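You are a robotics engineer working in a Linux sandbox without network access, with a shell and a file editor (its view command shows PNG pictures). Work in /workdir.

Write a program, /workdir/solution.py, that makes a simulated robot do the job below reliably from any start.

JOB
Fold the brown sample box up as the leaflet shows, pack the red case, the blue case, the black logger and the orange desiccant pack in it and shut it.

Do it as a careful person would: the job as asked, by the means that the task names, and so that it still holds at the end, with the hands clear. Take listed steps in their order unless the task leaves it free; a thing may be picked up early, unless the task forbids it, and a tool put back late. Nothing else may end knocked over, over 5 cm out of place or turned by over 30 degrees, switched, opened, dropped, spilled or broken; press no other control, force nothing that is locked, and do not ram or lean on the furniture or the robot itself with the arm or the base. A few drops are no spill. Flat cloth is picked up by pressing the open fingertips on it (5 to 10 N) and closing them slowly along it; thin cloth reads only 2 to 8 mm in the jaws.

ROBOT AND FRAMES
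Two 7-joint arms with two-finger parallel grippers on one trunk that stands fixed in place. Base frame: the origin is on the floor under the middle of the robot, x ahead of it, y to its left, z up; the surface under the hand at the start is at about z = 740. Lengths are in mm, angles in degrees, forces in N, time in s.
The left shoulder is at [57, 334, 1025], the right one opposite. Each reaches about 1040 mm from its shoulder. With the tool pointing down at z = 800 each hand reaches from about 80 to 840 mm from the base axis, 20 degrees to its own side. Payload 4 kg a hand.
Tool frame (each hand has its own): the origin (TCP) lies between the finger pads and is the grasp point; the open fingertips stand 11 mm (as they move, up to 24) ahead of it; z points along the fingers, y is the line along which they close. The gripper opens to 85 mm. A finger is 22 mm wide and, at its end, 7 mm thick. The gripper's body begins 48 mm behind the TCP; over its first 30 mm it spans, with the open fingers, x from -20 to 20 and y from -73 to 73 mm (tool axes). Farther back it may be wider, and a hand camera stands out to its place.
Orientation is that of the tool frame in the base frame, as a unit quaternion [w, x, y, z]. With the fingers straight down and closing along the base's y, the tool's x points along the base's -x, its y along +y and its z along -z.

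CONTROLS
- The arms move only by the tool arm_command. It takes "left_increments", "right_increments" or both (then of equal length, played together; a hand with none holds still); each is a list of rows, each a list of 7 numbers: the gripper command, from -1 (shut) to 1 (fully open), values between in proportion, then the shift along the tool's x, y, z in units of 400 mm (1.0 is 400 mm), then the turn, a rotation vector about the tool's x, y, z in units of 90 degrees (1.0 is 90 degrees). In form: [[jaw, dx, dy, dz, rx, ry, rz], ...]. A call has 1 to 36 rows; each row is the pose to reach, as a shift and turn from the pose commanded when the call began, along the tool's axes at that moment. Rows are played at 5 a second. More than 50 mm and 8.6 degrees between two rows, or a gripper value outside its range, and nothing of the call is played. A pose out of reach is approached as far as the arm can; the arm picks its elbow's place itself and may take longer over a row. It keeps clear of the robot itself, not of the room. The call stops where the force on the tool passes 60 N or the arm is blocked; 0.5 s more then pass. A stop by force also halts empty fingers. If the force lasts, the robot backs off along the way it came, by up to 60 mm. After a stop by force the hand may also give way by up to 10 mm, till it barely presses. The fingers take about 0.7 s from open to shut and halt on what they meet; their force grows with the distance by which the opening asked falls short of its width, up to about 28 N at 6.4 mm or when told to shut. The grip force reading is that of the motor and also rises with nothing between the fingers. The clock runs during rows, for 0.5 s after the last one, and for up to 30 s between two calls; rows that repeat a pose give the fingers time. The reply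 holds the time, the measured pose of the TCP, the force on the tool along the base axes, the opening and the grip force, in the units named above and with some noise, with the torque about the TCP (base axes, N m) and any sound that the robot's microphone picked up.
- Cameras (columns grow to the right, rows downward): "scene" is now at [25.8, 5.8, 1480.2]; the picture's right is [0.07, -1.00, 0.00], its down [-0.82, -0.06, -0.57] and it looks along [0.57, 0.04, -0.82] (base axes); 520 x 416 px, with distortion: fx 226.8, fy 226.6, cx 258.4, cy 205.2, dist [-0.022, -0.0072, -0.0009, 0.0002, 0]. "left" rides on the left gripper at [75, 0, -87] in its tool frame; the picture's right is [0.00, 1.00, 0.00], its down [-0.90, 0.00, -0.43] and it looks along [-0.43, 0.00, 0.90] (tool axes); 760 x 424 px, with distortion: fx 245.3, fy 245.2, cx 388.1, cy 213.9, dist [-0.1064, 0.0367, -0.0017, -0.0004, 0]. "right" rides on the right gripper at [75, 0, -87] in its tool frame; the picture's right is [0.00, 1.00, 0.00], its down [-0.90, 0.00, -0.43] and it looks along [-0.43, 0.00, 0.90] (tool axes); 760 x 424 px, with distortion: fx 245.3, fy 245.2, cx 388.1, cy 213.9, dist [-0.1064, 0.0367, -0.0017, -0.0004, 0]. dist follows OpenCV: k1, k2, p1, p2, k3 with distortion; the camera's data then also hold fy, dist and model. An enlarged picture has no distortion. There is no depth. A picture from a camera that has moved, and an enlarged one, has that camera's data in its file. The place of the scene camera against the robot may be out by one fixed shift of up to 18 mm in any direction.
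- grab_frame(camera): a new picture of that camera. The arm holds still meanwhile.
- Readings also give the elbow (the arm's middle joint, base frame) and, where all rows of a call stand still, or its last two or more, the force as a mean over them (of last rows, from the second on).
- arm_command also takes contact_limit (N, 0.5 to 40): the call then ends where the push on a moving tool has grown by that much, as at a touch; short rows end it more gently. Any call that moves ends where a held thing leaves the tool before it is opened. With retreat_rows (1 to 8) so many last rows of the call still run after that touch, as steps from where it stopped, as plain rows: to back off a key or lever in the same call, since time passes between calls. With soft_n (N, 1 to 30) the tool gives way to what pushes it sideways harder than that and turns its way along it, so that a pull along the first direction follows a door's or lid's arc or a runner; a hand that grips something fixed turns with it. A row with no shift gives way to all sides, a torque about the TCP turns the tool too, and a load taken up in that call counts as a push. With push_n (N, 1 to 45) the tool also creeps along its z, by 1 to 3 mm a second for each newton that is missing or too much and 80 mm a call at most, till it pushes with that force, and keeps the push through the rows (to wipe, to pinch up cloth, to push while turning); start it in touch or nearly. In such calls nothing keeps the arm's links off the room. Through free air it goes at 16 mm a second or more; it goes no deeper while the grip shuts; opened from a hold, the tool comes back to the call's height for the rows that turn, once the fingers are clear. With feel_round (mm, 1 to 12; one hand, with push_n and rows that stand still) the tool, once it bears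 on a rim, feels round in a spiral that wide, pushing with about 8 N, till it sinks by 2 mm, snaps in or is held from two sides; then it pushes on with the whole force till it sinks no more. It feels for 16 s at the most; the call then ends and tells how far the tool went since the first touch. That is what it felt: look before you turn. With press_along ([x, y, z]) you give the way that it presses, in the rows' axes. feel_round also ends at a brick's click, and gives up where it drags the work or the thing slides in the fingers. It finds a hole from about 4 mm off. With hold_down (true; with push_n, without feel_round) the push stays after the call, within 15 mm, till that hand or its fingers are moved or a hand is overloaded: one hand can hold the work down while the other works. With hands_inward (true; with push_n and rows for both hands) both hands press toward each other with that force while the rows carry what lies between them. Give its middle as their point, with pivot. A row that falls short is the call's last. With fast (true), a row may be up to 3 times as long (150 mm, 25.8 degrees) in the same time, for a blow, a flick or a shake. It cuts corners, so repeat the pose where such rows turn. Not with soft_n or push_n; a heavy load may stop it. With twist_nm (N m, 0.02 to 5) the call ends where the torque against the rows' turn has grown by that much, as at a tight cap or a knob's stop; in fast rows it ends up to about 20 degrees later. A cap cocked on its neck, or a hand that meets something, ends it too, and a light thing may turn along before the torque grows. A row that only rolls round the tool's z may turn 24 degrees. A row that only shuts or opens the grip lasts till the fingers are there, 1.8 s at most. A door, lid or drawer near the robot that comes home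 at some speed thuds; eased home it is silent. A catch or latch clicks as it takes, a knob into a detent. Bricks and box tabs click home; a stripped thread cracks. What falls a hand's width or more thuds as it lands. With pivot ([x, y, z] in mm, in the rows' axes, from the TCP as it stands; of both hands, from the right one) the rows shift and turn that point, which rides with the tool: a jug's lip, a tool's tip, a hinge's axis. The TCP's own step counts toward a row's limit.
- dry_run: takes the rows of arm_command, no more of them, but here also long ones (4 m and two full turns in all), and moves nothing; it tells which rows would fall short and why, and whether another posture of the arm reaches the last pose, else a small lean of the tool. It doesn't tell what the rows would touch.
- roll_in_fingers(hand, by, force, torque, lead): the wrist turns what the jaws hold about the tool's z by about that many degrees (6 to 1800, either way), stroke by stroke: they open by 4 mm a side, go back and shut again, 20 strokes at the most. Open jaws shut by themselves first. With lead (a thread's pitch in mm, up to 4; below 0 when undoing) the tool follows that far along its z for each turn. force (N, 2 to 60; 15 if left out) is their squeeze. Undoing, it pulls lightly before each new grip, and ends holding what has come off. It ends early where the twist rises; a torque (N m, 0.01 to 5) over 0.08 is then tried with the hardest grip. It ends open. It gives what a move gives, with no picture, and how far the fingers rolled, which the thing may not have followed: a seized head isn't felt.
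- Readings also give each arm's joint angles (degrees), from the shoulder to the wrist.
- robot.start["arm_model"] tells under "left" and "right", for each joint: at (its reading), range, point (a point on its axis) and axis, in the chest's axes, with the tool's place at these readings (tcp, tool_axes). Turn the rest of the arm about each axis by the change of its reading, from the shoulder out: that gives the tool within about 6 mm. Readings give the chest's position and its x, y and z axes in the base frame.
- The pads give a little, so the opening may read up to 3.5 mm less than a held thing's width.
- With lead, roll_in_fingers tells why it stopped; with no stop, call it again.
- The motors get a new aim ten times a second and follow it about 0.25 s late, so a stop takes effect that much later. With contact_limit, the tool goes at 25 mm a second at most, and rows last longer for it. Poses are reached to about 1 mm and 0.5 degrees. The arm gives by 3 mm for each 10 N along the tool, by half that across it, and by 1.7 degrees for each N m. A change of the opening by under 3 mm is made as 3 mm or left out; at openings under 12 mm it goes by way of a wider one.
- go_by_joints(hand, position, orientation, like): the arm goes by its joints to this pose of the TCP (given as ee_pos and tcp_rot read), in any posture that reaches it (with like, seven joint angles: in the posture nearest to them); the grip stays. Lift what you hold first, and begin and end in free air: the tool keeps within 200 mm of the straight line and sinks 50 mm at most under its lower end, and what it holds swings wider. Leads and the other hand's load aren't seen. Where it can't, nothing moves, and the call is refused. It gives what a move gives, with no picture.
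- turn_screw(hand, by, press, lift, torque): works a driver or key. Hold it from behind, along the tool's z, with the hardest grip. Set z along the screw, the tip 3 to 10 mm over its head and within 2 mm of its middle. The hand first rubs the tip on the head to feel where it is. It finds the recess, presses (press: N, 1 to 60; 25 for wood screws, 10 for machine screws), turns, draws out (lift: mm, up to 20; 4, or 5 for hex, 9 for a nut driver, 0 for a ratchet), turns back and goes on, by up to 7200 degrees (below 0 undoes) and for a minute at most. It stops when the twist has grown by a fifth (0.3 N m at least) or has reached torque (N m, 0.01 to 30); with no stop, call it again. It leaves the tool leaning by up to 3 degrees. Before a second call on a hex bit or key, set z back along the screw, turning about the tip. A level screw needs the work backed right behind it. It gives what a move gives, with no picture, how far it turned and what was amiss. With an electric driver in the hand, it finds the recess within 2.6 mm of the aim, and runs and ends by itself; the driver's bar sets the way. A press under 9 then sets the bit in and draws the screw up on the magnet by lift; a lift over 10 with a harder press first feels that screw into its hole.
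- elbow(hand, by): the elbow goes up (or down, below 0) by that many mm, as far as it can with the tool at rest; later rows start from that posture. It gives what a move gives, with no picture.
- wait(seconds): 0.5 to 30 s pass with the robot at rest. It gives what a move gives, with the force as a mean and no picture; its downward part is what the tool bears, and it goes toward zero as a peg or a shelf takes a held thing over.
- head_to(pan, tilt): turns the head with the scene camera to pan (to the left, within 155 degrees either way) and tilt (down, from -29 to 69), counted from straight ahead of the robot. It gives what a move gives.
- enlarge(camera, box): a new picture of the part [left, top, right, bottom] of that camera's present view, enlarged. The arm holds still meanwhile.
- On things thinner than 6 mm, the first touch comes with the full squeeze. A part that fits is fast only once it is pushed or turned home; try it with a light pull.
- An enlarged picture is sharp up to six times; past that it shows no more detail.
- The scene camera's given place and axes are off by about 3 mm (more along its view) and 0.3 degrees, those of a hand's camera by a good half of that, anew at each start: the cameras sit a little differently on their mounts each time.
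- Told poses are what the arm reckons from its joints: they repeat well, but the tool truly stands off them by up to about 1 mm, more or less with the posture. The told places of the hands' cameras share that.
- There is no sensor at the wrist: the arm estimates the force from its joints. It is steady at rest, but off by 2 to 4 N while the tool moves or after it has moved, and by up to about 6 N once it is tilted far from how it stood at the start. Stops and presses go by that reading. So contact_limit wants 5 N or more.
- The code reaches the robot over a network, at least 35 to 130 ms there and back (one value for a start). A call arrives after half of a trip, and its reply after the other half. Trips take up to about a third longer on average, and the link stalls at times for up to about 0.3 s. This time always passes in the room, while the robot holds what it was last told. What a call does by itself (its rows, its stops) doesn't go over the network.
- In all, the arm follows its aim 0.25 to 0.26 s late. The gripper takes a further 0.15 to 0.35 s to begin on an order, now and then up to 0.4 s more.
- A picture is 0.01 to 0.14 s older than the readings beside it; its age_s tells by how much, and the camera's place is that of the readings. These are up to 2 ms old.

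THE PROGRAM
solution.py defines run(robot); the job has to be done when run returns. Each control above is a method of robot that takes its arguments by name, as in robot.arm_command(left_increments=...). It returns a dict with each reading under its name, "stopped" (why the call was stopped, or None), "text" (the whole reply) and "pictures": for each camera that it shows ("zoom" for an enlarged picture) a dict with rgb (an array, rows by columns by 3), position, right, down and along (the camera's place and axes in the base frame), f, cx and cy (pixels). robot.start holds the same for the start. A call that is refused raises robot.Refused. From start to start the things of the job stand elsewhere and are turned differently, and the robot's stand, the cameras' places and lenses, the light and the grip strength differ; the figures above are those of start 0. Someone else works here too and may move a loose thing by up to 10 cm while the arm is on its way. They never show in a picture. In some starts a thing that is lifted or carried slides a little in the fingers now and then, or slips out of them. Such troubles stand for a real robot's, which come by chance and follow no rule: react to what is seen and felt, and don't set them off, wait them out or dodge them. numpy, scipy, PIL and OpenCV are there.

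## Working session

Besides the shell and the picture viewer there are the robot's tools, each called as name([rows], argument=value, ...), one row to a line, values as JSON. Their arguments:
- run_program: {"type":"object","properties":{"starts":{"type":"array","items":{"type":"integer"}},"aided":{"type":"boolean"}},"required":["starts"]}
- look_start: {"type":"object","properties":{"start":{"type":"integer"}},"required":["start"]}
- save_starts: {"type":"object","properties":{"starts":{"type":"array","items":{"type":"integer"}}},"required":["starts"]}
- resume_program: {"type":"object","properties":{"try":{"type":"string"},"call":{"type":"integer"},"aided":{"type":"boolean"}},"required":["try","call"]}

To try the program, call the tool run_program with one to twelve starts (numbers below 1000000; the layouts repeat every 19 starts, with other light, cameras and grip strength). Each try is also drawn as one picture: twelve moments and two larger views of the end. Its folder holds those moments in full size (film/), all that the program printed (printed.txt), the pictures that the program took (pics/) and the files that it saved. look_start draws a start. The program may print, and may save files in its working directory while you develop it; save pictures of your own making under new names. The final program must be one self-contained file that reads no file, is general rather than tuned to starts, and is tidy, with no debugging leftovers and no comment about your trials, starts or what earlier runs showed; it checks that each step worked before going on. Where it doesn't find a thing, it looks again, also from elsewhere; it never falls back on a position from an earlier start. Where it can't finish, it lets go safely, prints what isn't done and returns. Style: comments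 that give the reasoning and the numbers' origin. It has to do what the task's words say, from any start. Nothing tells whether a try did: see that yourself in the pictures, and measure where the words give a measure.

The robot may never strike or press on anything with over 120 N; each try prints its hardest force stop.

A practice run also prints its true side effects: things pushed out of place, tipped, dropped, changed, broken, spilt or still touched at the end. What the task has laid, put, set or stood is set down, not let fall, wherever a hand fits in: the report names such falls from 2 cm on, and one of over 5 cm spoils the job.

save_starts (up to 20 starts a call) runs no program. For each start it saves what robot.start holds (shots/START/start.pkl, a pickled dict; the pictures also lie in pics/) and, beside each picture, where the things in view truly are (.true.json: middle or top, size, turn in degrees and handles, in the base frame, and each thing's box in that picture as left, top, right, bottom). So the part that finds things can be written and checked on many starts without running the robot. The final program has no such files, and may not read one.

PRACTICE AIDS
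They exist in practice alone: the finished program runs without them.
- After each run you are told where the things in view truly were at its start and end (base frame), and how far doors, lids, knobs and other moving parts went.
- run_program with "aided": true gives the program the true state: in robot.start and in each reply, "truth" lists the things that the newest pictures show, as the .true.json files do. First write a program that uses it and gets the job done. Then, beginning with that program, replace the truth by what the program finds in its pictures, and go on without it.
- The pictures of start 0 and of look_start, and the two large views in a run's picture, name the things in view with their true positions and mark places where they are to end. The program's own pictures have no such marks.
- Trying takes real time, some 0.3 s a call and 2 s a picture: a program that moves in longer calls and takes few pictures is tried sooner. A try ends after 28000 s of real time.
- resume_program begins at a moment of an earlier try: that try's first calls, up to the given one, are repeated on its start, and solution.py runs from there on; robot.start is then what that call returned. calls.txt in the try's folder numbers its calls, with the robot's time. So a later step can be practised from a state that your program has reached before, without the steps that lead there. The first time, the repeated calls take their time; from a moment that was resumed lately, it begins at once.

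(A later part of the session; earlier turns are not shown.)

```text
truly, parts that move: brown sample box left side turns from 90 (shut) to 0 (open) degrees: 0 at the start, 0 to 146.5 on the way, 89.5 at the end; brown sample box left back ear turns from 90 (shut) to 0 (open) degrees: 0 at the start, -27.9 to 146 on the way, 89.4 at the end; brown sample box back wall turns from 90 (shut) to 0 (open) degrees: -0 at the start, -1.2 to 90.5 on the way, 87.5 at the end; brown sample box left front ear turns from 90 (shut) to 0 (open) degrees: -0 at the start, -27.9 to 144.2 on the way, 89.6 at the end; brown sample box left lid wing turns from 90 (shut) to 0 (open) degrees: 0 at the start, 0 to 158.4 on the way, 93.6 at the end; brown sample box right lid wing turns from 90 (shut) to 0 (open) degrees: 0 at the start, 0 to 164.6 on the way, 97.1 at the end; brown sample box lid turns from 90 (shut) to 0 (open) degrees: 0 at the start, -0.3 to 94.3 on the way, 94.3 at the end; brown sample box lid flap turns from 90 (shut) to 0 (open) degrees: 0 at the start, -5.2 to 99.6 on the way, 85.4 at the end
The box is folded, packed and shut.

start 1907: the program ran to its end; ended at 1014 s after 558 calls; force stops 0; side effects: none; picture: runs/079_start1907/film.png
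truly, at the start (base frame, mm): brown sample box middle [495.0, -130.0, 741.0], turned 167.0 degrees; red case middle [574.0, 129.0, 755.0], turned -86.0 degrees; brown sample box inside top [495.0, -131.0, 743.0], turned 167.0 degrees; blue case middle [646.0, 131.0, 755.0], turned -93.0 degrees; black logger middle [718.0, 132.0, 754.0], turned -87.0 degrees; orange desiccant pack middle [790.0, 134.0, 755.0], turned -91.0 degrees; brown sample box back wall middle [471.0, -233.0, 741.0], turned to -0.0 degrees (shut 90.0, open 0.0); brown sample box left back ear middle [584.0, -258.0, 741.0], turned to 0.0 degrees (shut 90.0, open 0.0); brown sample box lid middle [449.0, -331.0, 741.0], turned to 0.0 degrees (shut 90.0, open 0.0); brown sample box left side middle [608.0, -155.0, 741.0], turned to 0.0 degrees (shut 90.0, open 0.0); brown sample box right back ear middle [359.0, -206.0, 741.0], turned to 0.0 degrees (shut 90.0, open 0.0); brown sample box left lid wing middle [551.0, -357.0, 741.0], turned to 0.0 degrees (shut 90.0, open 0.0); brown sample box right side middle [382.0, -104.0, 741.0], turned to 0.0 degrees (shut 90.0, open 0.0); leaflet middle [764.0, -198.0, 873.0], turned -90.0 degrees; brown sample box right lid wing middle [345.0, -310.0, 741.0], turned to 0.0 degrees (shut 90.0, open 0.0); manifold y valve middle [632.0, 429.0, 785.0], turned 90.0 degrees
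truly, at the end (base frame, mm): brown sample box middle [458.0, -124.0, 741.0], turned 179.0 degrees; brown sample box wall top middle [460.0, -46.0, 789.0], turned to 92.3 degrees (shut 90.0, open 0.0); brown sample box back wall middle [457.0, -207.0, 766.0], turned to 87.4 degrees (shut 90.0, open 0.0); brown sample box front wall middle [460.0, -42.0, 766.0], turned to 89.4 degrees (shut 90.0, open 0.0); brown sample box inner wall middle [460.0, -50.0, 766.0], turned to 86.8 degrees (shut 90.0, open 0.0); brown sample box lid flap middle [460.0, -54.0, 768.0], turned to 86.4 degrees (shut 90.0, open 0.0); brown sample box right back ear middle [392.0, -201.0, 766.0], turned to 89.4 degrees (shut 90.0, open 0.0); brown sample box right front ear middle [397.0, -45.0, 766.0], turned to 89.6 degrees (shut 90.0, open 0.0); brown sample box lid middle [458.0, -131.0, 789.0], turned to 93.2 degrees (shut 90.0, open 0.0); goods board middle [682.0, 131.0, 743.0], turned -89.0 degrees; brown sample box left lid wing middle [543.0, -130.0, 770.0], turned to 95.9 degrees (shut 90.0, open 0.0); brown sample box right lid wing middle [373.0, -127.0, 770.0], turned to 95.1 degrees (shut 90.0, open 0.0); brown sample box left side middle [550.0, -126.0, 766.0], turned to 89.5 degrees (shut 90.0, open 0.0); brown sample box right side middle [367.0, -122.0, 766.0], turned to 89.5 degrees (shut 90.0, open 0.0); leaflet middle [764.0, -198.0, 873.0], turned -90.0 degrees; manifold y valve middle [632.0, 429.0, 785.0], turned 90.0 degrees
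truly, parts that move: brown sample box back wall turns from 90 (shut) to 0 (open) degrees: -0 at the start, -2.1 to 90.5 on the way, 87.4 at the end; brown sample box left back ear turns from 90 (shut) to 0 (open) degrees: 0 at the start, -25 to 145.3 on the way, 89.4 at the end; brown sample box lid turns from 90 (shut) to 0 (open) degrees: 0 at the start, -0.2 to 93.2 on the way, 93.2 at the end; brown sample box left side turns from 90 (shut) to 0 (open) degrees: 0 at the start, 0 to 145.1 on the way, 89.5 at the end; brown sample box right back ear turns from 90 (shut) to 0 (open) degrees: 0 at the start, -58.1 to 141.6 on the way, 89.4 at the end; brown sample box left lid wing turns from 90 (shut) to 0 (open) degrees: 0 at the start, 0 to 161.1 on the way, 95.9 at the end; brown sample box right side turns from 90 (shut) to 0 (open) degrees: 0 at the start, 0 to 154.5 on the way, 89.5 at the end; brown sample box right lid wing turns from 90 (shut) to 0 (open) degrees: 0 at the start, 0 to 160.9 on the way, 95.1 at the end
folding the near wing: the left hand was stopped: stopped in row 3 (left hand): the arm was blocked; the commanded pose is now the measured one
The box is folded, packed and shut.

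start 1908: the program ran to its end; ended at 946 s after 507 calls; force stops 0; side effects: none; picture: runs/079_start1908/film.png
truly, at the start (base frame, mm): brown sample box middle [491.0, -186.0, 741.0], turned -177.0 degrees; red case middle [558.0, 140.0, 755.0], turned -67.0 degrees; brown sample box inside top [491.0, -188.0, 743.0], turned -177.0 degrees; blue case middle [626.0, 164.0, 755.0], turned -74.0 degrees; black logger middle [693.0, 189.0, 754.0], turned -68.0 degrees; orange desiccant pack middle [761.0, 213.0, 755.0], turned -72.0 degrees; brown sample box left side middle [606.0, -180.0, 741.0], turned to 0.0 degrees (shut 90.0, open 0.0); brown sample box front wall middle [485.0, -81.0, 741.0], turned to -0.0 degrees (shut 90.0, open 0.0); brown sample box back wall middle [496.0, -292.0, 741.0], turned to -0.0 degrees (shut 90.0, open 0.0); brown sample box wall top middle [483.0, -53.0, 741.0], turned to -0.0 degrees (shut 90.0, open 0.0); brown sample box left front ear middle [600.0, -73.0, 741.0], turned to -0.0 degrees (shut 90.0, open 0.0); brown sample box right side middle [375.0, -193.0, 741.0], turned to 0.0 degrees (shut 90.0, open 0.0); brown sample box left back ear middle [612.0, -285.0, 741.0], turned to 0.0 degrees (shut 90.0, open 0.0); brown sample box inner wall middle [482.0, -26.0, 741.0], turned to -0.0 degrees (shut 90.0, open 0.0); goods board middle [660.0, 176.0, 743.0], turned -70.0 degrees; brown sample box right front ear middle [369.0, -85.0, 741.0], turned to -0.0 degrees (shut 90.0, open 0.0)
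truly, at the end (base frame, mm): brown sample box middle [422.0, -141.0, 741.0], turned 179.0 degrees; brown sample box wall top middle [423.0, -63.0, 789.0], turned to 92.3 degrees (shut 90.0, open 0.0); brown sample box back wall middle [421.0, -224.0, 766.0], turned to 87.4 degrees (shut 90.0, open 0.0); brown sample box front wall middle [423.0, -59.0, 766.0], turned to 89.4 degrees (shut 90.0, open 0.0); brown sample box inner wall middle [423.0, -67.0, 766.0], turned to 86.8 degrees (shut 90.0, open 0.0); brown sample box lid flap middle [423.0, -71.0, 769.0], turned to 86.7 degrees (shut 90.0, open 0.0); brown sample box right front ear middle [360.0, -62.0, 766.0], turned to 89.6 degrees (shut 90.0, open 0.0); brown sample box lid middle [422.0, -148.0, 789.0], turned to 92.9 degrees (shut 90.0, open 0.0); brown sample box left lid wing middle [507.0, -146.0, 771.0], turned to 94.8 degrees (shut 90.0, open 0.0); brown sample box right lid wing middle [336.0, -144.0, 771.0], turned to 94.4 degrees (shut 90.0, open 0.0); brown sample box left side middle [514.0, -142.0, 766.0], turned to 89.5 degrees (shut 90.0, open 0.0); brown sample box right side middle [330.0, -140.0, 766.0], turned to 89.6 degrees (shut 90.0, open 0.0); goods board middle [660.0, 176.0, 743.0], turned -70.0 degrees; manifold y valve middle [632.0, 429.0, 785.0], turned 90.0 degrees; leaflet middle [791.0, -184.0, 873.0], turned -78.0 degrees
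truly, parts that move: brown sample box left side turns from 90 (shut) to 0 (open) degrees: 0 at the start, 0 to 146.6 on the way, 89.5 at the end; brown sample box front wall turns from 90 (shut) to 0 (open) degrees: -0 at the start, -0.2 to 90.7 on the way, 89.4 at the end; brown sample box back wall turns from 90 (shut) to 0 (open) degrees: -0 at the start, -1.7 to 90.5 on the way, 87.4 at the end; brown sample box wall top turns from 90 (shut) to 0 (open) degrees: -0 at the start, -3.2 to 95 on the way, 92.3 at the end; brown sample box left front ear turns from 90 (shut) to 0 (open) degrees: -0 at the start, -27.9 to 146.1 on the way, 89.6 at the end; brown sample box right side turns from 90 (shut) to 0 (open) degrees: 0 at the start, 0 to 155.1 on the way, 89.6 at the end; brown sample box left back ear turns from 90 (shut) to 0 (open) degrees: 0 at the start, -27.9 to 144.7 on the way, 89.4 at the end; brown sample box inner wall turns from 90 (shut) to 0 (open) degrees: -0 at the start, -0 to 123.5 on the way, 86.8 at the end
The box is folded, packed and shut.

start 1909: the program ran to its end; ended at 952 s after 520 calls; force stops 0; side effects: none; picture: runs/079_start1909/film.png
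truly, at the start (base frame, mm): brown sample box middle [458.0, -215.0, 741.0], turned 169.0 degrees; red case middle [601.0, 157.0, 755.0], turned -106.0 degrees; brown sample box inside top [458.0, -217.0, 743.0], turned 169.0 degrees; blue case middle [669.0, 133.0, 755.0], turned -113.0 degrees; black logger middle [737.0, 109.0, 754.0], turned -107.0 degrees; orange desiccant pack middle [805.0, 85.0, 755.0], turned -111.0 degrees; brown sample box left side middle [572.0, -237.0, 741.0], turned to 0.0 degrees (shut 90.0, open 0.0); brown sample box front wall middle [478.0, -111.0, 741.0], turned to -0.0 degrees (shut 90.0, open 0.0); brown sample box left front ear middle [592.0, -131.0, 741.0], turned to -0.0 degrees (shut 90.0, open 0.0); brown sample box wall top middle [483.0, -84.0, 741.0], turned to -0.0 degrees (shut 90.0, open 0.0); brown sample box back wall middle [439.0, -319.0, 741.0], turned to -0.0 degrees (shut 90.0, open 0.0); brown sample box left back ear middle [552.0, -340.0, 741.0], turned to 0.0 degrees (shut 90.0, open 0.0); brown sample box inner wall middle [488.0, -58.0, 741.0], turned to 0.0 degrees (shut 90.0, open 0.0); brown sample box right side middle [345.0, -194.0, 741.0], turned to 0.0 degrees (shut 90.0, open 0.0); brown sample box right front ear middle [365.0, -88.0, 741.0], turned to -0.0 degrees (shut 90.0, open 0.0); brown sample box right back ear middle [325.0, -297.0, 741.0], turned to 0.0 degrees (shut 90.0, open 0.0)
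truly, at the end (base frame, mm): brown sample box middle [415.0, -137.0, 741.0], turned 179.0 degrees; brown sample box wall top middle [417.0, -59.0, 789.0], turned to 92.6 degrees (shut 90.0, open 0.0); brown sample box back wall middle [414.0, -220.0, 766.0], turned to 87.4 degrees (shut 90.0, open 0.0); brown sample box front wall middle [417.0, -56.0, 766.0], turned to 89.4 degrees (shut 90.0, open 0.0); brown sample box inner wall middle [417.0, -63.0, 766.0], turned to 86.6 degrees (shut 90.0, open 0.0); brown sample box lid flap middle [417.0, -67.0, 769.0], turned to 86.7 degrees (shut 90.0, open 0.0); brown sample box right back ear middle [349.0, -215.0, 766.0], turned to 89.4 degrees (shut 90.0, open 0.0); brown sample box right front ear middle [354.0, -58.0, 766.0], turned to 89.6 degrees (shut 90.0, open 0.0); brown sample box lid middle [415.0, -145.0, 789.0], turned to 92.9 degrees (shut 90.0, open 0.0); brown sample box left lid wing middle [501.0, -143.0, 771.0], turned to 93.4 degrees (shut 90.0, open 0.0); brown sample box right lid wing middle [329.0, -140.0, 771.0], turned to 94.0 degrees (shut 90.0, open 0.0); brown sample box left side middle [507.0, -139.0, 766.0], turned to 89.5 degrees (shut 90.0, open 0.0); brown sample box right side middle [324.0, -136.0, 766.0], turned to 89.5 degrees (shut 90.0, open 0.0); goods board middle [703.0, 121.0, 743.0], turned -109.0 degrees; manifold y valve middle [632.0, 379.0, 785.0], turned 90.0 degrees; leaflet middle [779.0, -219.0, 873.0], turned -82.0 degrees
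truly, parts that move: brown sample box left side turns from 90 (shut) to 0 (open) degrees: 0 at the start, 0 to 146.7 on the way, 89.5 at the end; brown sample box front wall turns from 90 (shut) to 0 (open) degrees: -0 at the start, -0.2 to 90.6 on the way, 89.4 at the end; brown sample box left front ear turns from 90 (shut) to 0 (open) degrees: -0 at the start, -27.9 to 146.8 on the way, 89.6 at the end; brown sample box wall top turns from 90 (shut) to 0 (open) degrees: -0 at the start, -3.2 to 95 on the way, 92.6 at the end; brown sample box back wall turns from 90 (shut) to 0 (open) degrees: -0 at the start, -1.4 to 90.5 on the way, 87.4 at the end; brown sample box left back ear turns from 90 (shut) to 0 (open) degrees: 0 at the start, -27.9 to 145.6 on the way, 89.4 at the end; brown sample box inner wall turns from 90 (shut) to 0 (open) degrees: 0 at the start, 0 to 125.4 on the way, 86.6 at the end; brown sample box right side turns from 90 (shut) to 0 (open) degrees: 0 at the start, 0 to 153.1 on the way, 89.5 at the end
The box is folded, packed and shut.

start 1910: the program ran to its end; ended at 944 s after 549 calls; force stops 0; side effects: none; picture: runs/079_start1910/film.png
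truly, at the start (base frame, mm): brown sample box middle [445.0, -183.0, 741.0], turned 149.0 degrees; red case middle [432.0, 126.0, 755.0], turned -74.0 degrees; brown sample box inside top [445.0, -184.0, 743.0], turned 149.0 degrees; blue case middle [502.0, 143.0, 755.0], turned -81.0 degrees; black logger middle [572.0, 159.0, 754.0], turned -75.0 degrees; orange desiccant pack middle [642.0, 176.0, 755.0], turned -79.0 degrees; goods board middle [537.0, 151.0, 743.0], turned -77.0 degrees; manifold y valve middle [582.0, 429.0, 785.0], turned 90.0 degrees; brown sample box left side middle [545.0, -242.0, 741.0], turned to 0.0 degrees (shut 90.0, open 0.0); leaflet middle [739.0, -205.0, 873.0], turned -88.0 degrees; brown sample box left front ear middle [600.0, -149.0, 741.0], turned to -0.0 degrees (shut 90.0, open 0.0); brown sample box front wall middle [499.0, -92.0, 741.0], turned to -0.0 degrees (shut 90.0, open 0.0); brown sample box wall top middle [513.0, -68.0, 741.0], turned to -0.0 degrees (shut 90.0, open 0.0); brown sample box left back ear middle [491.0, -332.0, 741.0], turned to 0.0 degrees (shut 90.0, open 0.0); brown sample box back wall middle [391.0, -274.0, 741.0], turned to -0.0 degrees (shut 90.0, open 0.0); manifold y valve middle [682.0, 429.0, 785.0], turned 90.0 degrees
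truly, at the end (base frame, mm): brown sample box middle [425.0, -142.0, 741.0], turned 179.0 degrees; brown sample box wall top middle [425.0, -63.0, 789.0], turned to 92.7 degrees (shut 90.0, open 0.0); goods board middle [537.0, 151.0, 743.0], turned -77.0 degrees; brown sample box back wall middle [424.0, -224.0, 766.0], turned to 87.4 degrees (shut 90.0, open 0.0); brown sample box front wall middle [426.0, -60.0, 766.0], turned to 89.4 degrees (shut 90.0, open 0.0); brown sample box inner wall middle [425.0, -67.0, 766.0], turned to 86.5 degrees (shut 90.0, open 0.0); brown sample box lid flap middle [425.0, -71.0, 770.0], turned to 86.9 degrees (shut 90.0, open 0.0); brown sample box right back ear middle [359.0, -219.0, 766.0], turned to 89.4 degrees (shut 90.0, open 0.0); brown sample box right front ear middle [363.0, -63.0, 766.0], turned to 89.6 degrees (shut 90.0, open 0.0); brown sample box lid middle [425.0, -149.0, 789.0], turned to 92.7 degrees (shut 90.0, open 0.0); brown sample box left lid wing middle [510.0, -147.0, 771.0], turned to 95.5 degrees (shut 90.0, open 0.0); brown sample box right lid wing middle [339.0, -145.0, 771.0], turned to 95.1 degrees (shut 90.0, open 0.0); brown sample box left side middle [516.0, -143.0, 766.0], turned to 89.5 degrees (shut 90.0, open 0.0); brown sample box right side middle [333.0, -141.0, 766.0], turned to 89.5 degrees (shut 90.0, open 0.0); leaflet middle [739.0, -205.0, 873.0], turned -88.0 degrees; manifold y valve middle [582.0, 429.0, 785.0], turned 90.0 degrees
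truly, parts that move: brown sample box left side turns from 90 (shut) to 0 (open) degrees: 0 at the start, 0 to 145.9 on the way, 89.5 at the end; brown sample box left front ear turns from 90 (shut) to 0 (open) degrees: -0 at the start, -27.1 to 149.9 on the way, 89.6 at the end; brown sample box front wall turns from 90 (shut) to 0 (open) degrees: -0 at the start, -0.2 to 90.6 on the way, 89.4 at the end; brown sample box wall top turns from 90 (shut) to 0 (open) degrees: -0 at the start, -3.2 to 95 on the way, 92.7 at the end; brown sample box left back ear turns from 90 (shut) to 0 (open) degrees: 0 at the start, -27.1 to 145.3 on the way, 89.4 at the end; brown sample box back wall turns from 90 (shut) to 0 (open) degrees: -0 at the start, -1.6 to 90.5 on the way, 87.4 at the end; brown sample box inner wall turns from 90 (shut) to 0 (open) degrees: 0 at the start, 0 to 121.7 on the way, 86.5 at the end; brown sample box lid flap turns from 90 (shut) to 0 (open) degrees: 0 at the start, -3.4 to 99.9 on the way, 86.9 at the end
packing the black logger: the jaws missed the black logger
The box is folded, packed and shut.

start 1911: the program ran to its end; ended at 1016 s after 559 calls; force stops 1, the hardest at 60 N; side effects: none; picture: runs/079_start1911/film.png
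truly, at the start (base frame, mm): brown sample box middle [402.0, -173.0, 741.0], turned 157.0 degrees; red case middle [420.0, 86.0, 755.0], turned -64.0 degrees; brown sample box inside top [401.0, -174.0, 743.0], turned 157.0 degrees; blue case middle [486.0, 114.0, 755.0], turned -71.0 degrees; black logger middle [552.0, 142.0, 754.0], turned -65.0 degrees; orange desiccant pack middle [618.0, 171.0, 755.0], turned -69.0 degrees; brown sample box left front ear middle [551.0, -120.0, 741.0], turned to -0.0 degrees (shut 90.0, open 0.0); brown sample box left side middle [508.0, -219.0, 741.0], turned to 0.0 degrees (shut 90.0, open 0.0); brown sample box front wall middle [444.0, -76.0, 741.0], turned to -0.0 degrees (shut 90.0, open 0.0); brown sample box wall top middle [455.0, -50.0, 741.0], turned to -0.0 degrees (shut 90.0, open 0.0); brown sample box inner wall middle [466.0, -26.0, 741.0], turned to -0.0 degrees (shut 90.0, open 0.0); leaflet middle [754.0, -249.0, 873.0], turned -92.0 degrees; brown sample box left back ear middle [466.0, -315.0, 741.0], turned to 0.0 degrees (shut 90.0, open 0.0); manifold y valve middle [582.0, 379.0, 785.0], turned 90.0 degrees; brown sample box back wall middle [360.0, -270.0, 741.0], turned to -0.0 degrees (shut 90.0, open 0.0); brown sample box right front ear middle [339.0, -28.0, 741.0], turned to -0.0 degrees (shut 90.0, open 0.0)
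truly, at the end (base frame, mm): brown sample box middle [412.0, -145.0, 741.0], turned 179.0 degrees; brown sample box wall top middle [413.0, -66.0, 789.0], turned to 92.7 degrees (shut 90.0, open 0.0); goods board middle [519.0, 128.0, 743.0], turned -67.0 degrees; brown sample box back wall middle [411.0, -227.0, 766.0], turned to 87.4 degrees (shut 90.0, open 0.0); brown sample box front wall middle [413.0, -63.0, 766.0], turned to 89.4 degrees (shut 90.0, open 0.0); brown sample box inner wall middle [413.0, -70.0, 766.0], turned to 86.4 degrees (shut 90.0, open 0.0); brown sample box lid flap middle [413.0, -74.0, 769.0], turned to 86.7 degrees (shut 90.0, open 0.0); brown sample box right front ear middle [351.0, -66.0, 766.0], turned to 89.6 degrees (shut 90.0, open 0.0); brown sample box lid middle [412.0, -152.0, 789.0], turned to 93.0 degrees (shut 90.0, open 0.0); brown sample box left lid wing middle [498.0, -150.0, 771.0], turned to 94.5 degrees (shut 90.0, open 0.0); brown sample box right lid wing middle [327.0, -148.0, 771.0], turned to 94.8 degrees (shut 90.0, open 0.0); brown sample box left side middle [504.0, -146.0, 766.0], turned to 89.5 degrees (shut 90.0, open 0.0); brown sample box right side middle [321.0, -144.0, 766.0], turned to 89.6 degrees (shut 90.0, open 0.0); manifold y valve middle [582.0, 379.0, 785.0], turned 90.0 degrees; leaflet middle [754.0, -249.0, 873.0], turned -92.0 degrees; manifold y valve middle [682.0, 379.0, 785.0], turned 90.0 degrees
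truly, parts that move: brown sample box left front ear turns from 90 (shut) to 0 (open) degrees: -0 at the start, -27.9 to 145.9 on the way, 89.6 at the end; brown sample box left side turns from 90 (shut) to 0 (open) degrees: 0 at the start, 0 to 146.7 on the way, 89.5 at the end; brown sample box front wall turns from 90 (shut) to 0 (open) degrees: -0 at the start, -0.2 to 90.6 on the way, 89.4 at the end; brown sample box wall top turns from 90 (shut) to 0 (open) degrees: -0 at the start, -3.2 to 95 on the way, 92.7 at the end; brown sample box inner wall turns from 90 (shut) to 0 (open) degrees: -0 at the start, -0 to 124.4 on the way, 86.4 at the end; brown sample box left back ear turns from 90 (shut) to 0 (open) degrees: 0 at the start, -27.9 to 146.1 on the way, 89.4 at the end; brown sample box back wall turns from 90 (shut) to 0 (open) degrees: -0 at the start, -2 to 90.5 on the way, 87.4 at the end; brown sample box right front ear turns from 90 (shut) to 0 (open) degrees: -0 at the start, -59.7 to 146.3 on the way, 89.6 at the end
folding the near side: the left hand was stopped: stopped in row 3 (right hand): the force on the tool passed its limit at 60 N (the readings are from after the stop); the commanded pose is now the measured one
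packing the orange pack: the orange pack slipped out of the fingers
packing the orange pack: the orange pack slipped out of the fingers
The box is folded, packed and shut.

start 1912: the program ran to its end; ended at 953 s after 558 calls; force stops 0; side effects: none; picture: runs/079_start1912/film.png
truly, at the start (base frame, mm): brown sample box middle [501.0, -159.0, 741.0], turned 163.0 degrees; red case middle [341.0, 157.0, 755.0], turned -63.0 degrees; brown sample box inside top [500.0, -160.0, 743.0], turned 163.0 degrees; blue case middle [407.0, 186.0, 755.0], turned -70.0 degrees; black logger middle [473.0, 214.0, 754.0], turned -64.0 degrees; orange desiccant pack middle [539.0, 243.0, 755.0], turned -68.0 degrees; goods board middle [440.0, 200.0, 743.0], turned -66.0 degrees; manifold y valve middle [582.0, 429.0, 785.0], turned 90.0 degrees; brown sample box right side middle [390.0, -124.0, 741.0], turned to 0.0 degrees (shut 90.0, open 0.0); manifold y valve middle [582.0, 501.0, 785.0], turned 90.0 degrees; manifold y valve middle [682.0, 429.0, 785.0], turned 90.0 degrees; brown sample box right front ear middle [422.0, -22.0, 741.0], turned to -0.0 degrees (shut 90.0, open 0.0); brown sample box front wall middle [532.0, -58.0, 741.0], turned to -0.0 degrees (shut 90.0, open 0.0); brown sample box right back ear middle [359.0, -225.0, 741.0], turned to 0.0 degrees (shut 90.0, open 0.0); brown sample box back wall middle [469.0, -260.0, 741.0], turned to -0.0 degrees (shut 90.0, open 0.0); brown sample box wall top middle [540.0, -32.0, 741.0], turned to -0.0 degrees (shut 90.0, open 0.0)
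truly, at the end (base frame, mm): brown sample box middle [435.0, -129.0, 741.0], turned -179.0 degrees; goods board middle [440.0, 200.0, 743.0], turned -66.0 degrees; brown sample box wall top middle [434.0, -50.0, 789.0], turned to 92.0 degrees (shut 90.0, open 0.0); brown sample box back wall middle [436.0, -211.0, 766.0], turned to 87.4 degrees (shut 90.0, open 0.0); brown sample box front wall middle [434.0, -47.0, 766.0], turned to 89.4 degrees (shut 90.0, open 0.0); brown sample box inner wall middle [434.0, -54.0, 766.0], turned to 87.2 degrees (shut 90.0, open 0.0); brown sample box right back ear middle [372.0, -208.0, 766.0], turned to 89.4 degrees (shut 90.0, open 0.0); brown sample box lid flap middle [434.0, -59.0, 767.0], turned to 85.9 degrees (shut 90.0, open 0.0); brown sample box right front ear middle [372.0, -51.0, 766.0], turned to 89.6 degrees (shut 90.0, open 0.0); brown sample box lid middle [435.0, -136.0, 788.0], turned to 93.7 degrees (shut 90.0, open 0.0); brown sample box left lid wing middle [521.0, -132.0, 769.0], turned to 94.4 degrees (shut 90.0, open 0.0); brown sample box right lid wing middle [349.0, -134.0, 769.0], turned to 93.5 degrees (shut 90.0, open 0.0); brown sample box left side middle [527.0, -128.0, 766.0], turned to 89.5 degrees (shut 90.0, open 0.0); brown sample box right side middle [344.0, -130.0, 766.0], turned to 89.5 degrees (shut 90.0, open 0.0); manifold y valve middle [582.0, 429.0, 785.0], turned 90.0 degrees; manifold y valve middle [682.0, 429.0, 785.0], turned 90.0 degrees
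truly, parts that move: brown sample box right side turns from 90 (shut) to 0 (open) degrees: 0 at the start, 0 to 154.3 on the way, 89.5 at the end; brown sample box right front ear turns from 90 (shut) to 0 (open) degrees: -0 at the start, -57.6 to 145.5 on the way, 89.6 at the end; brown sample box front wall turns from 90 (shut) to 0 (open) degrees: -0 at the start, -0.2 to 90.6 on the way, 89.4 at the end; brown sample box right back ear turns from 90 (shut) to 0 (open) degrees: 0 at the start, -57.5 to 142.7 on the way, 89.4 at the end; brown sample box back wall turns from 90 (shut) to 0 (open) degrees: -0 at the start, -1.9 to 90.5 on the way, 87.4 at the end; brown sample box wall top turns from 90 (shut) to 0 (open) degrees: -0 at the start, -3.2 to 95.1 on the way, 92 at the end; brown sample box inner wall turns from 90 (shut) to 0 (open) degrees: 0 at the start, 0 to 125.9 on the way, 87.2 at the end; brown sample box lid flap turns from 90 (shut) to 0 (open) degrees: 0 at the start, -2.5 to 101.3 on the way, 85.9 at the end
The box is folded, packed and shut.

start 1913: the program ran to its end; ended at 888 s after 511 calls; force stops 0; side effects: none; picture: runs/079_start1913/film.png
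truly, at the start (base frame, mm): brown sample box middle [459.0, -264.0, 741.0], turned 164.0 degrees; red case middle [383.0, 114.0, 755.0], turned -98.0 degrees; brown sample box inside top [459.0, -265.0, 743.0], turned 164.0 degrees; blue case middle [454.0, 100.0, 755.0], turned -105.0 degrees; black logger middle [524.0, 86.0, 754.0], turned -99.0 degrees; orange desiccant pack middle [595.0, 73.0, 755.0], turned -103.0 degrees; brown sample box left back ear middle [541.0, -397.0, 741.0], turned to 0.0 degrees (shut 90.0, open 0.0); brown sample box left side middle [571.0, -296.0, 741.0], turned to 0.0 degrees (shut 90.0, open 0.0); brown sample box back wall middle [430.0, -366.0, 741.0], turned to -0.0 degrees (shut 90.0, open 0.0); leaflet middle [725.0, -254.0, 873.0], turned -95.0 degrees; goods board middle [489.0, 93.0, 743.0], turned -101.0 degrees; brown sample box left lid wing middle [503.0, -494.0, 741.0], turned to 0.0 degrees (shut 90.0, open 0.0); brown sample box lid middle [403.0, -462.0, 741.0], turned to 0.0 degrees (shut 90.0, open 0.0); brown sample box left front ear middle [600.0, -192.0, 741.0], turned to -0.0 degrees (shut 90.0, open 0.0); brown sample box front wall middle [489.0, -162.0, 741.0], turned to -0.0 degrees (shut 90.0, open 0.0); manifold y valve middle [582.0, 329.0, 785.0], turned 90.0 degrees
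truly, at the end (base frame, mm): brown sample box middle [415.0, -149.0, 741.0], turned 179.0 degrees; goods board middle [489.0, 93.0, 743.0], turned -101.0 degrees; brown sample box wall top middle [416.0, -71.0, 789.0], turned to 92.6 degrees (shut 90.0, open 0.0); brown sample box back wall middle [414.0, -232.0, 766.0], turned to 87.4 degrees (shut 90.0, open 0.0); brown sample box front wall middle [416.0, -67.0, 766.0], turned to 89.4 degrees (shut 90.0, open 0.0); brown sample box right back ear middle [349.0, -227.0, 766.0], turned to 89.4 degrees (shut 90.0, open 0.0); brown sample box lid flap middle [416.0, -79.0, 770.0], turned to 87.0 degrees (shut 90.0, open 0.0); brown sample box inner wall middle [416.0, -74.0, 766.0], turned to 86.6 degrees (shut 90.0, open 0.0); brown sample box right front ear middle [353.0, -70.0, 766.0], turned to 89.6 degrees (shut 90.0, open 0.0); brown sample box lid middle [415.0, -156.0, 790.0], turned to 92.6 degrees (shut 90.0, open 0.0); brown sample box left lid wing middle [500.0, -154.0, 771.0], turned to 96.1 degrees (shut 90.0, open 0.0); brown sample box right lid wing middle [329.0, -152.0, 771.0], turned to 94.1 degrees (shut 90.0, open 0.0); brown sample box left side middle [506.0, -150.0, 766.0], turned to 89.5 degrees (shut 90.0, open 0.0); brown sample box right side middle [323.0, -148.0, 766.0], turned to 89.6 degrees (shut 90.0, open 0.0); manifold y valve middle [582.0, 329.0, 785.0], turned 90.0 degrees; leaflet middle [725.0, -254.0, 873.0], turned -95.0 degrees
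truly, parts that move: brown sample box left back ear turns from 90 (shut) to 0 (open) degrees: 0 at the start, -27.9 to 144.6 on the way, 89.4 at the end; brown sample box left side turns from 90 (shut) to 0 (open) degrees: 0 at the start, 0 to 146.5 on the way, 89.5 at the end; brown sample box back wall turns from 90 (shut) to 0 (open) degrees: -0 at the start, -1.4 to 90.5 on the way, 87.4 at the end; brown sample box left lid wing turns from 90 (shut) to 0 (open) degrees: 0 at the start, 0 to 162.8 on the way, 96.1 at the end; brown sample box lid turns from 90 (shut) to 0 (open) degrees: 0 at the start, -0.4 to 92.6 on the way, 92.6 at the end; brown sample box left front ear turns from 90 (shut) to 0 (open) degrees: -0 at the start, -27.9 to 146.3 on the way, 89.6 at the end; brown sample box front wall turns from 90 (shut) to 0 (open) degrees: -0 at the start, -0.2 to 90.7 on the way, 89.4 at the end; brown sample box right back ear turns from 90 (shut) to 0 (open) degrees: 0 at the start, -50.2 to 144 on the way, 89.4 at the end
The box is folded, packed and shut.

start 1914: the program ran to its end; ended at 887 s after 482 calls; force stops 0; side effects: none; picture: runs/079_start1914/film.png
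truly, at the start (base frame, mm): brown sample box middle [461.0, -169.0, 741.0], turned 179.0 degrees; red case middle [357.0, 148.0, 755.0], turned -78.0 degrees; brown sample box inside top [461.0, -171.0, 743.0], turned 179.0 degrees; blue case middle [428.0, 159.0, 755.0], turned -85.0 degrees; black logger middle [499.0, 169.0, 754.0], turned -79.0 degrees; orange desiccant pack middle [571.0, 180.0, 755.0], turned -83.0 degrees; goods board middle [464.0, 164.0, 743.0], turned -81.0 degrees; manifold y valve middle [582.0, 429.0, 785.0], turned 90.0 degrees; leaflet middle [721.0, -207.0, 873.0], turned -87.0 degrees; brown sample box left side middle [576.0, -171.0, 741.0], turned to 0.0 degrees (shut 90.0, open 0.0); brown sample box back wall middle [459.0, -275.0, 741.0], turned to -0.0 degrees (shut 90.0, open 0.0); brown sample box left back ear middle [575.0, -276.0, 741.0], turned to 0.0 degrees (shut 90.0, open 0.0); brown sample box inner wall middle [463.0, -9.0, 741.0], turned to 0.0 degrees (shut 90.0, open 0.0); brown sample box front wall middle [462.0, -64.0, 741.0], turned to -0.0 degrees (shut 90.0, open 0.0); brown sample box left front ear middle [578.0, -63.0, 741.0], turned to -0.0 degrees (shut 90.0, open 0.0); manifold y valve middle [682.0, 429.0, 785.0], turned 90.0 degrees
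truly, at the end (base frame, mm): brown sample box middle [413.0, -145.0, 741.0], turned -180.0 degrees; goods board middle [464.0, 164.0, 743.0], turned -81.0 degrees; brown sample box wall top middle [412.0, -66.0, 789.0], turned to 92.1 degrees (shut 90.0, open 0.0); brown sample box back wall middle [413.0, -227.0, 766.0], turned to 87.5 degrees (shut 90.0, open 0.0); brown sample box front wall middle [412.0, -63.0, 766.0], turned to 89.4 degrees (shut 90.0, open 0.0); brown sample box inner wall middle [412.0, -70.0, 766.0], turned to 87.1 degrees (shut 90.0, open 0.0); brown sample box lid flap middle [412.0, -74.0, 767.0], turned to 85.9 degrees (shut 90.0, open 0.0); brown sample box right back ear middle [348.0, -224.0, 766.0], turned to 89.4 degrees (shut 90.0, open 0.0); brown sample box right front ear middle [350.0, -67.0, 766.0], turned to 89.6 degrees (shut 90.0, open 0.0); brown sample box lid middle [413.0, -152.0, 788.0], turned to 93.7 degrees (shut 90.0, open 0.0); brown sample box left lid wing middle [499.0, -149.0, 769.0], turned to 93.2 degrees (shut 90.0, open 0.0); brown sample box right lid wing middle [327.0, -150.0, 769.0], turned to 94.4 degrees (shut 90.0, open 0.0); brown sample box left side middle [504.0, -144.0, 766.0], turned to 89.5 degrees (shut 90.0, open 0.0); brown sample box right side middle [321.0, -145.0, 766.0], turned to 89.5 degrees (shut 90.0, open 0.0); leaflet middle [721.0, -207.0, 873.0], turned -87.0 degrees; manifold y valve middle [582.0, 429.0, 785.0], turned 90.0 degrees
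truly, parts that move: brown sample box left side turns from 90 (shut) to 0 (open) degrees: 0 at the start, 0 to 145.7 on the way, 89.5 at the end; brown sample box back wall turns from 90 (shut) to 0 (open) degrees: -0 at the start, -1.7 to 90.5 on the way, 87.5 at the end; brown sample box left back ear turns from 90 (shut) to 0 (open) degrees: 0 at the start, -26.6 to 146.2 on the way, 89.4 at the end; brown sample box inner wall turns from 90 (shut) to 0 (open) degrees: 0 at the start, 0 to 125 on the way, 87.1 at the end; brown sample box front wall turns from 90 (shut) to 0 (open) degrees: -0 at the start, -0.2 to 90.6 on the way, 89.4 at the end; brown sample box left front ear turns from 90 (shut) to 0 (open) degrees: -0 at the start, -26.6 to 146.1 on the way, 89.6 at the end; brown sample box right side turns from 90 (shut) to 0 (open) degrees: 0 at the start, 0 to 154.3 on the way, 89.5 at the end; brown sample box wall top turns from 90 (shut) to 0 (open) degrees: -0 at the start, -3.1 to 95 on the way, 92.1 at the end
The box is folded, packed and shut.

start 1915: the program ran to its end; ended at 930 s after 492 calls; force stops 0; side effects: none; picture: runs/079_start1915/film.png
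truly, at the start (base frame, mm): brown sample box middle [358.0, -205.0, 741.0], turned 172.0 degrees; red case middle [588.0, 73.0, 755.0], turned 97.0 degrees; brown sample box inside top [358.0, -206.0, 743.0], turned 172.0 degrees; blue case middle [516.0, 68.0, 755.0], turned 90.0 degrees; black logger middle [445.0, 63.0, 754.0], turned 96.0 degrees; orange desiccant pack middle [373.0, 59.0, 755.0], turned 92.0 degrees; leaflet middle [656.0, -283.0, 873.0], turned -104.0 degrees; brown sample box left side middle [473.0, -221.0, 741.0], turned to 0.0 degrees (shut 90.0, open 0.0); brown sample box left back ear middle [458.0, -325.0, 741.0], turned to 0.0 degrees (shut 90.0, open 0.0); goods board middle [480.0, 66.0, 743.0], turned 94.0 degrees; brown sample box back wall middle [343.0, -309.0, 741.0], turned to -0.0 degrees (shut 90.0, open 0.0); manifold y valve middle [532.0, 329.0, 785.0], turned 90.0 degrees; brown sample box left front ear middle [487.0, -114.0, 741.0], turned to -0.0 degrees (shut 90.0, open 0.0); brown sample box left lid wing middle [434.0, -427.0, 741.0], turned to 0.0 degrees (shut 90.0, open 0.0); manifold y valve middle [632.0, 329.0, 785.0], turned 90.0 degrees; brown sample box front wall middle [373.0, -100.0, 741.0], turned to -0.0 degrees (shut 90.0, open 0.0)
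truly, at the end (base frame, mm): brown sample box middle [334.0, -180.0, 741.0], turned 179.0 degrees; brown sample box wall top middle [335.0, -101.0, 789.0], turned to 92.0 degrees (shut 90.0, open 0.0); brown sample box back wall middle [333.0, -262.0, 766.0], turned to 87.3 degrees (shut 90.0, open 0.0); brown sample box front wall middle [335.0, -98.0, 766.0], turned to 89.4 degrees (shut 90.0, open 0.0); brown sample box lid flap middle [335.0, -109.0, 771.0], turned to 87.3 degrees (shut 90.0, open 0.0); brown sample box inner wall middle [335.0, -105.0, 766.0], turned to 87.1 degrees (shut 90.0, open 0.0); goods board middle [481.0, 66.0, 743.0], turned 94.0 degrees; brown sample box right back ear middle [268.0, -257.0, 766.0], turned to 89.4 degrees (shut 90.0, open 0.0); brown sample box right front ear middle [273.0, -100.0, 766.0], turned to 89.6 degrees (shut 90.0, open 0.0); brown sample box lid middle [334.0, -187.0, 790.0], turned to 92.2 degrees (shut 90.0, open 0.0); brown sample box left lid wing middle [420.0, -185.0, 772.0], turned to 93.8 degrees (shut 90.0, open 0.0); brown sample box right lid wing middle [248.0, -182.0, 772.0], turned to 93.4 degrees (shut 90.0, open 0.0); brown sample box left side middle [426.0, -181.0, 766.0], turned to 89.4 degrees (shut 90.0, open 0.0); brown sample box right side middle [242.0, -178.0, 766.0], turned to 89.5 degrees (shut 90.0, open 0.0); manifold y valve middle [532.0, 329.0, 785.0], turned 90.0 degrees; leaflet middle [656.0, -283.0, 873.0], turned -104.0 degrees
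truly, parts that move: brown sample box left side turns from 90 (shut) to 0 (open) degrees: 0 at the start, 0 to 145.2 on the way, 89.4 at the end; brown sample box left back ear turns from 90 (shut) to 0 (open) degrees: 0 at the start, -25.2 to 146.5 on the way, 89.4 at the end; brown sample box back wall turns from 90 (shut) to 0 (open) degrees: -0 at the start, -1.4 to 90.5 on the way, 87.3 at the end; brown sample box left front ear turns from 90 (shut) to 0 (open) degrees: -0 at the start, -25.2 to 145.2 on the way, 89.6 at the end; brown sample box left lid wing turns from 90 (shut) to 0 (open) degrees: 0 at the start, 0 to 158.9 on the way, 93.8 at the end; brown sample box front wall turns from 90 (shut) to 0 (open) degrees: -0 at the start, -0.2 to 90.6 on the way, 89.4 at the end; brown sample box lid flap turns from 90 (shut) to 0 (open) degrees: 0 at the start, -3 to 102.4 on the way, 87.3 at the end; brown sample box lid turns from 90 (shut) to 0 (open) degrees: 0 at the start, -0.2 to 92.2 on the way, 92.2 at the end
The box is folded, packed and shut.
```

```bash
cd /workdir; ls runs/079_start1905/ runs/079_start1905/film; ls runs/079_start1905/pics | tail -80 | tr '\n' ' '; sed -n '395,480p' runs/079_start1905/calls.txt | cut -c1-170
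```

```text
runs/079_start1905/:
calls.txt
film
film.png
pics
printed.txt
solution.py

runs/079_start1905/film:
00_0s.png
01_47s.png
02_83s.png
03_118s.png
04_178s.png
05_259s.png
06_364s.png
07_502s.png
08_697s.png
09_817s.png
10_961s.png
11_1095s.png
541_zoom.json 541_zoom.png 542_left.json 542_left.png 543_right.json 543_right.png 546_zoom.json 546_zoom.png 547_zoom.json 547_zoom.png 548_zoom.json 548_zoom.png 549_zoom.json 549_zoom.png 551_zoom.json 551_zoom.png 553_zoom.json 553_zoom.png 555_zoom.json 555_zoom.png 559_left.json 559_left.png 562_zoom.json 562_zoom.png 566_left.json 566_left.png 569_zoom.json 569_zoom.png 573_left.json 573_left.png 576_left.json 576_left.png 585_left.json 585_left.png 588_left.json 588_left.png 593_zoom.json 593_zoom.png 604_left.json 604_left.png 607_left.json 607_left.png 616_left.json 616_left.png 624_left.json 624_left.png 633_zoom.json 633_zoom.png 634_left.json 634_left.png 635_right.json 635_right.png 638_left.json 638_left.png 647_left.json 647_left.png 650_left.json 650_left.png 653_left.json 653_left.png 661_left.json 661_left.png 664_zoom.json 664_zoom.png 668_left.json 668_left.png 671_zoom.json 671_zoom.png 676_left.json 676_left.png 679_zoom.json 679_zoom.png 683_left.json 683_left.png 686_zoom.json 686_zoom.png 690_left.json 690_left.png 692_zoom.json 692_zoom.png 395 697.0 s arm_command
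396 701.3 s arm_command
397 701.4 s grab_frame
398 704.1 s arm_command
399 705.7 s arm_command
400 705.7 s grab_frame
401 707.5 s arm_command
402 709.6 s arm_command
403 711.2 s arm_command
404 712.3 s arm_command
405 712.4 s enlarge
406 713.9 s arm_command
407 717.0 s arm_command
408 717.8 s arm_command
409 718.7 s arm_command
410 722.3 s arm_command
411 723.9 s arm_command
412 724.8 s arm_command
413 725.9 s arm_command
414 727.4 s arm_command
415 731.0 s arm_command
416 731.0 s grab_frame
417 733.9 s arm_command
418 735.8 s arm_command
419 735.9 s grab_frame
420 737.7 s arm_command
421 739.7 s arm_command
422 741.2 s arm_command
423 742.4 s arm_command
424 742.4 s enlarge
425 745.0 s arm_command
426 748.7 s arm_command
427 749.5 s arm_command
428 750.4 s arm_command
429 754.1 s arm_command
430 755.7 s arm_command
431 757.4 s arm_command
432 758.3 s arm_command
433 762.0 s arm_command
434 763.4 s arm_command
435 763.5 s grab_frame
436 769.3 s arm_command
437 770.6 s arm_command
438 773.3 s arm_command
439 773.4 s grab_frame
440 775.1 s arm_command
441 778.0 s arm_command
442 779.5 s arm_command
443 780.7 s arm_command
444 780.8 s enlarge
445 783.9 s arm_command
446 786.9 s arm_command
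447 787.6 s arm_command
448 788.6 s arm_command
449 792.0 s arm_command
450 794.0 s arm_command
451 795.7 s arm_command
452 796.8 s arm_command
453 798.5 s arm_command
454 802.1 s arm_command
455 802.8 s arm_command
456 802.8 s grab_frame
457 806.8 s arm_command
458 807.5 s arm_command
459 807.6 s enlarge
460 809.2 s arm_command
461 812.5 s arm_command
462 813.2 s arm_command
463 813.2 s grab_frame
464 816.8 s arm_command
465 817.5 s arm_command
466 817.5 s enlarge
467 819.1 s arm_command
468 822.5 s arm_command
469 823.2 s arm_command
470 823.3 s grab_frame
471 826.6 s arm_command
472 827.4 s arm_command
473 827.4 s enlarge
474 829.1 s arm_command
475 832.4 s arm_command
476 833.1 s arm_command
477 833.1 s grab_frame
478 836.5 s arm_command
479 837.3 s arm_command
480 837.3 s enlarge
```

View /workdir/runs/079_start1905/film.png

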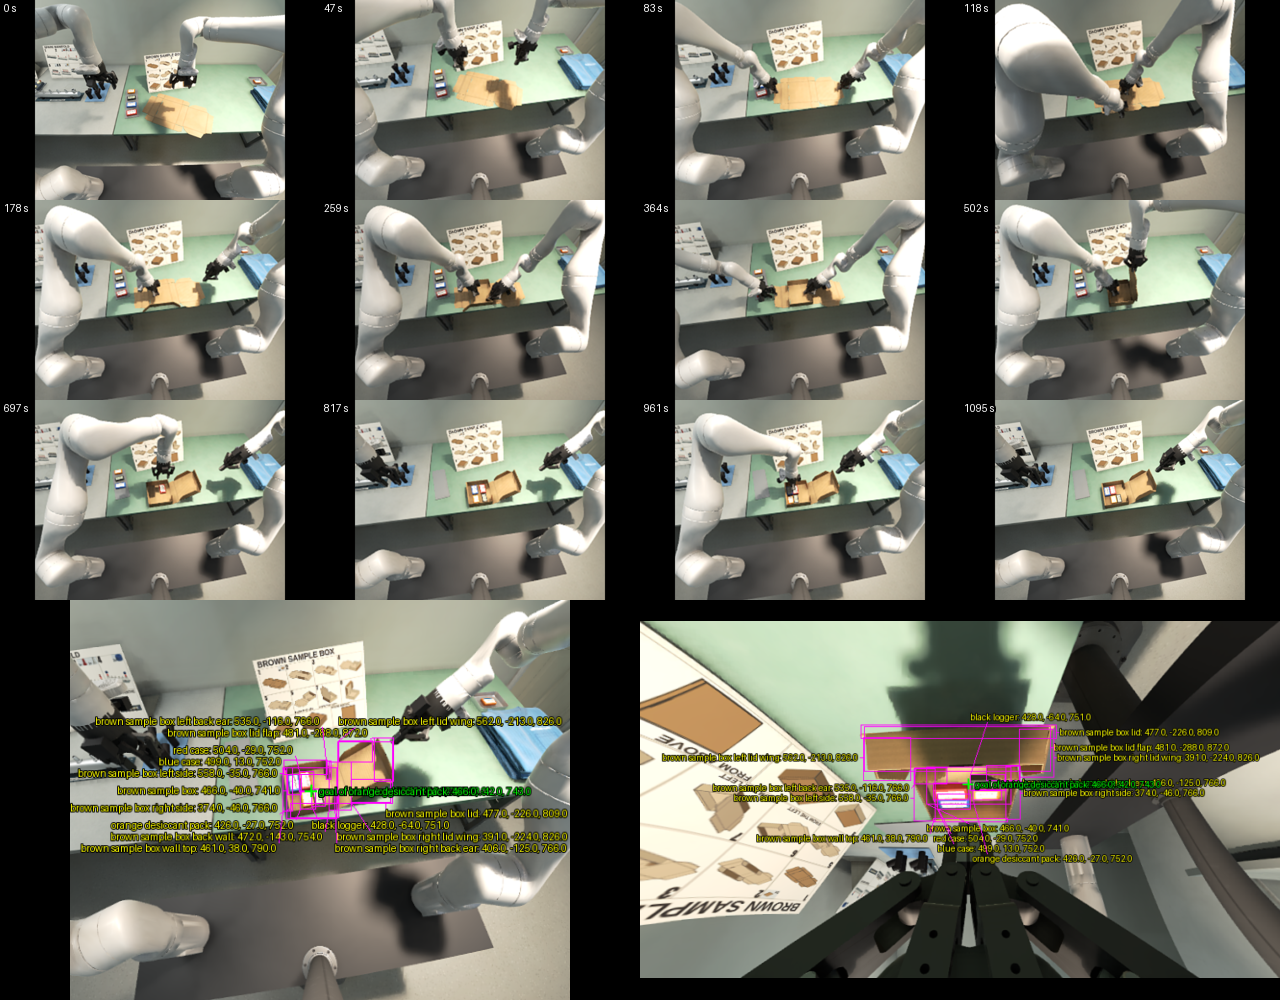

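```bash
cd /workdir && ls runs/079_start1905/pics | grep png | tail -75 | head -42 | tr '\n' ' '; cat sheet.py | head -30
```

```text
378_right.png 391_zoom.png 392_left.png 393_right.png 400_zoom.png 401_left.png 402_right.png 411_zoom.png 412_left.png 413_right.png 417_zoom.png 419_zoom.png 421_zoom.png 423_zoom.png 426_left.png 432_zoom.png 444_left.png 447_left.png 452_zoom.png 463_left.png 467_left.png 472_zoom.png 483_left.png 488_left.png 493_zoom.png 505_left.png 508_zoom.png 512_left.png 516_zoom.png 520_left.png 523_zoom.png 527_left.png 530_zoom.png 534_left.png 537_zoom.png 541_zoom.png 542_left.png 543_right.png 546_zoom.png 547_zoom.png 548_zoom.png 549_zoom.png import sys,glob,cv2,numpy as np,os
runs=sorted(glob.glob('runs/*'))
r=runs[-1]
a=sys.argv[1:]
if a and a[0].startswith('r'): r=glob.glob(f'runs/{int(a[0][1:]):03d}_*')[0];a=a[1:]
f=[x for x in sorted(glob.glob(r+'/pics/*.png')) if not os.path.basename(x).startswith('000')]
if a and a[0].isalpha(): f=[x for x in f if a[0] in os.path.basename(x)];a=a[1:]
if a: f=f[int(a[0]):int(a[1]) if len(a)>1 else None]
ims=[]
for x in f:
    im=cv2.imread(x);s=min(520/im.shape[1],416/im.shape[0]) if len(f)>4 else min(760/im.shape[1],608/im.shape[0])
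    im=cv2.resize(im,None,fx=s,fy=s,interpolation=cv2.INTER_AREA if s<1 else cv2.INTER_CUBIC);cv2.putText(im,os.path.basename(x)[:-4],(4,16),0,.55,(0,255,255),2);ims.append(im)
H=max(i.shape[0] for i in ims);W=max(i.shape[1] for i in ims);n=3 if len(f)>4 else min(2,len(f))
out=np.zeros((H*((len(ims)+n-1)//n),W*n,3),np.uint8)
for k,i in enumerate(ims): out[k//n*H:k//n*H+i.shape[0],k%n*W:k%n*W+i.shape[1]]=i
cv2.imwrite('v/a.png',out);print(r,len(f))
```

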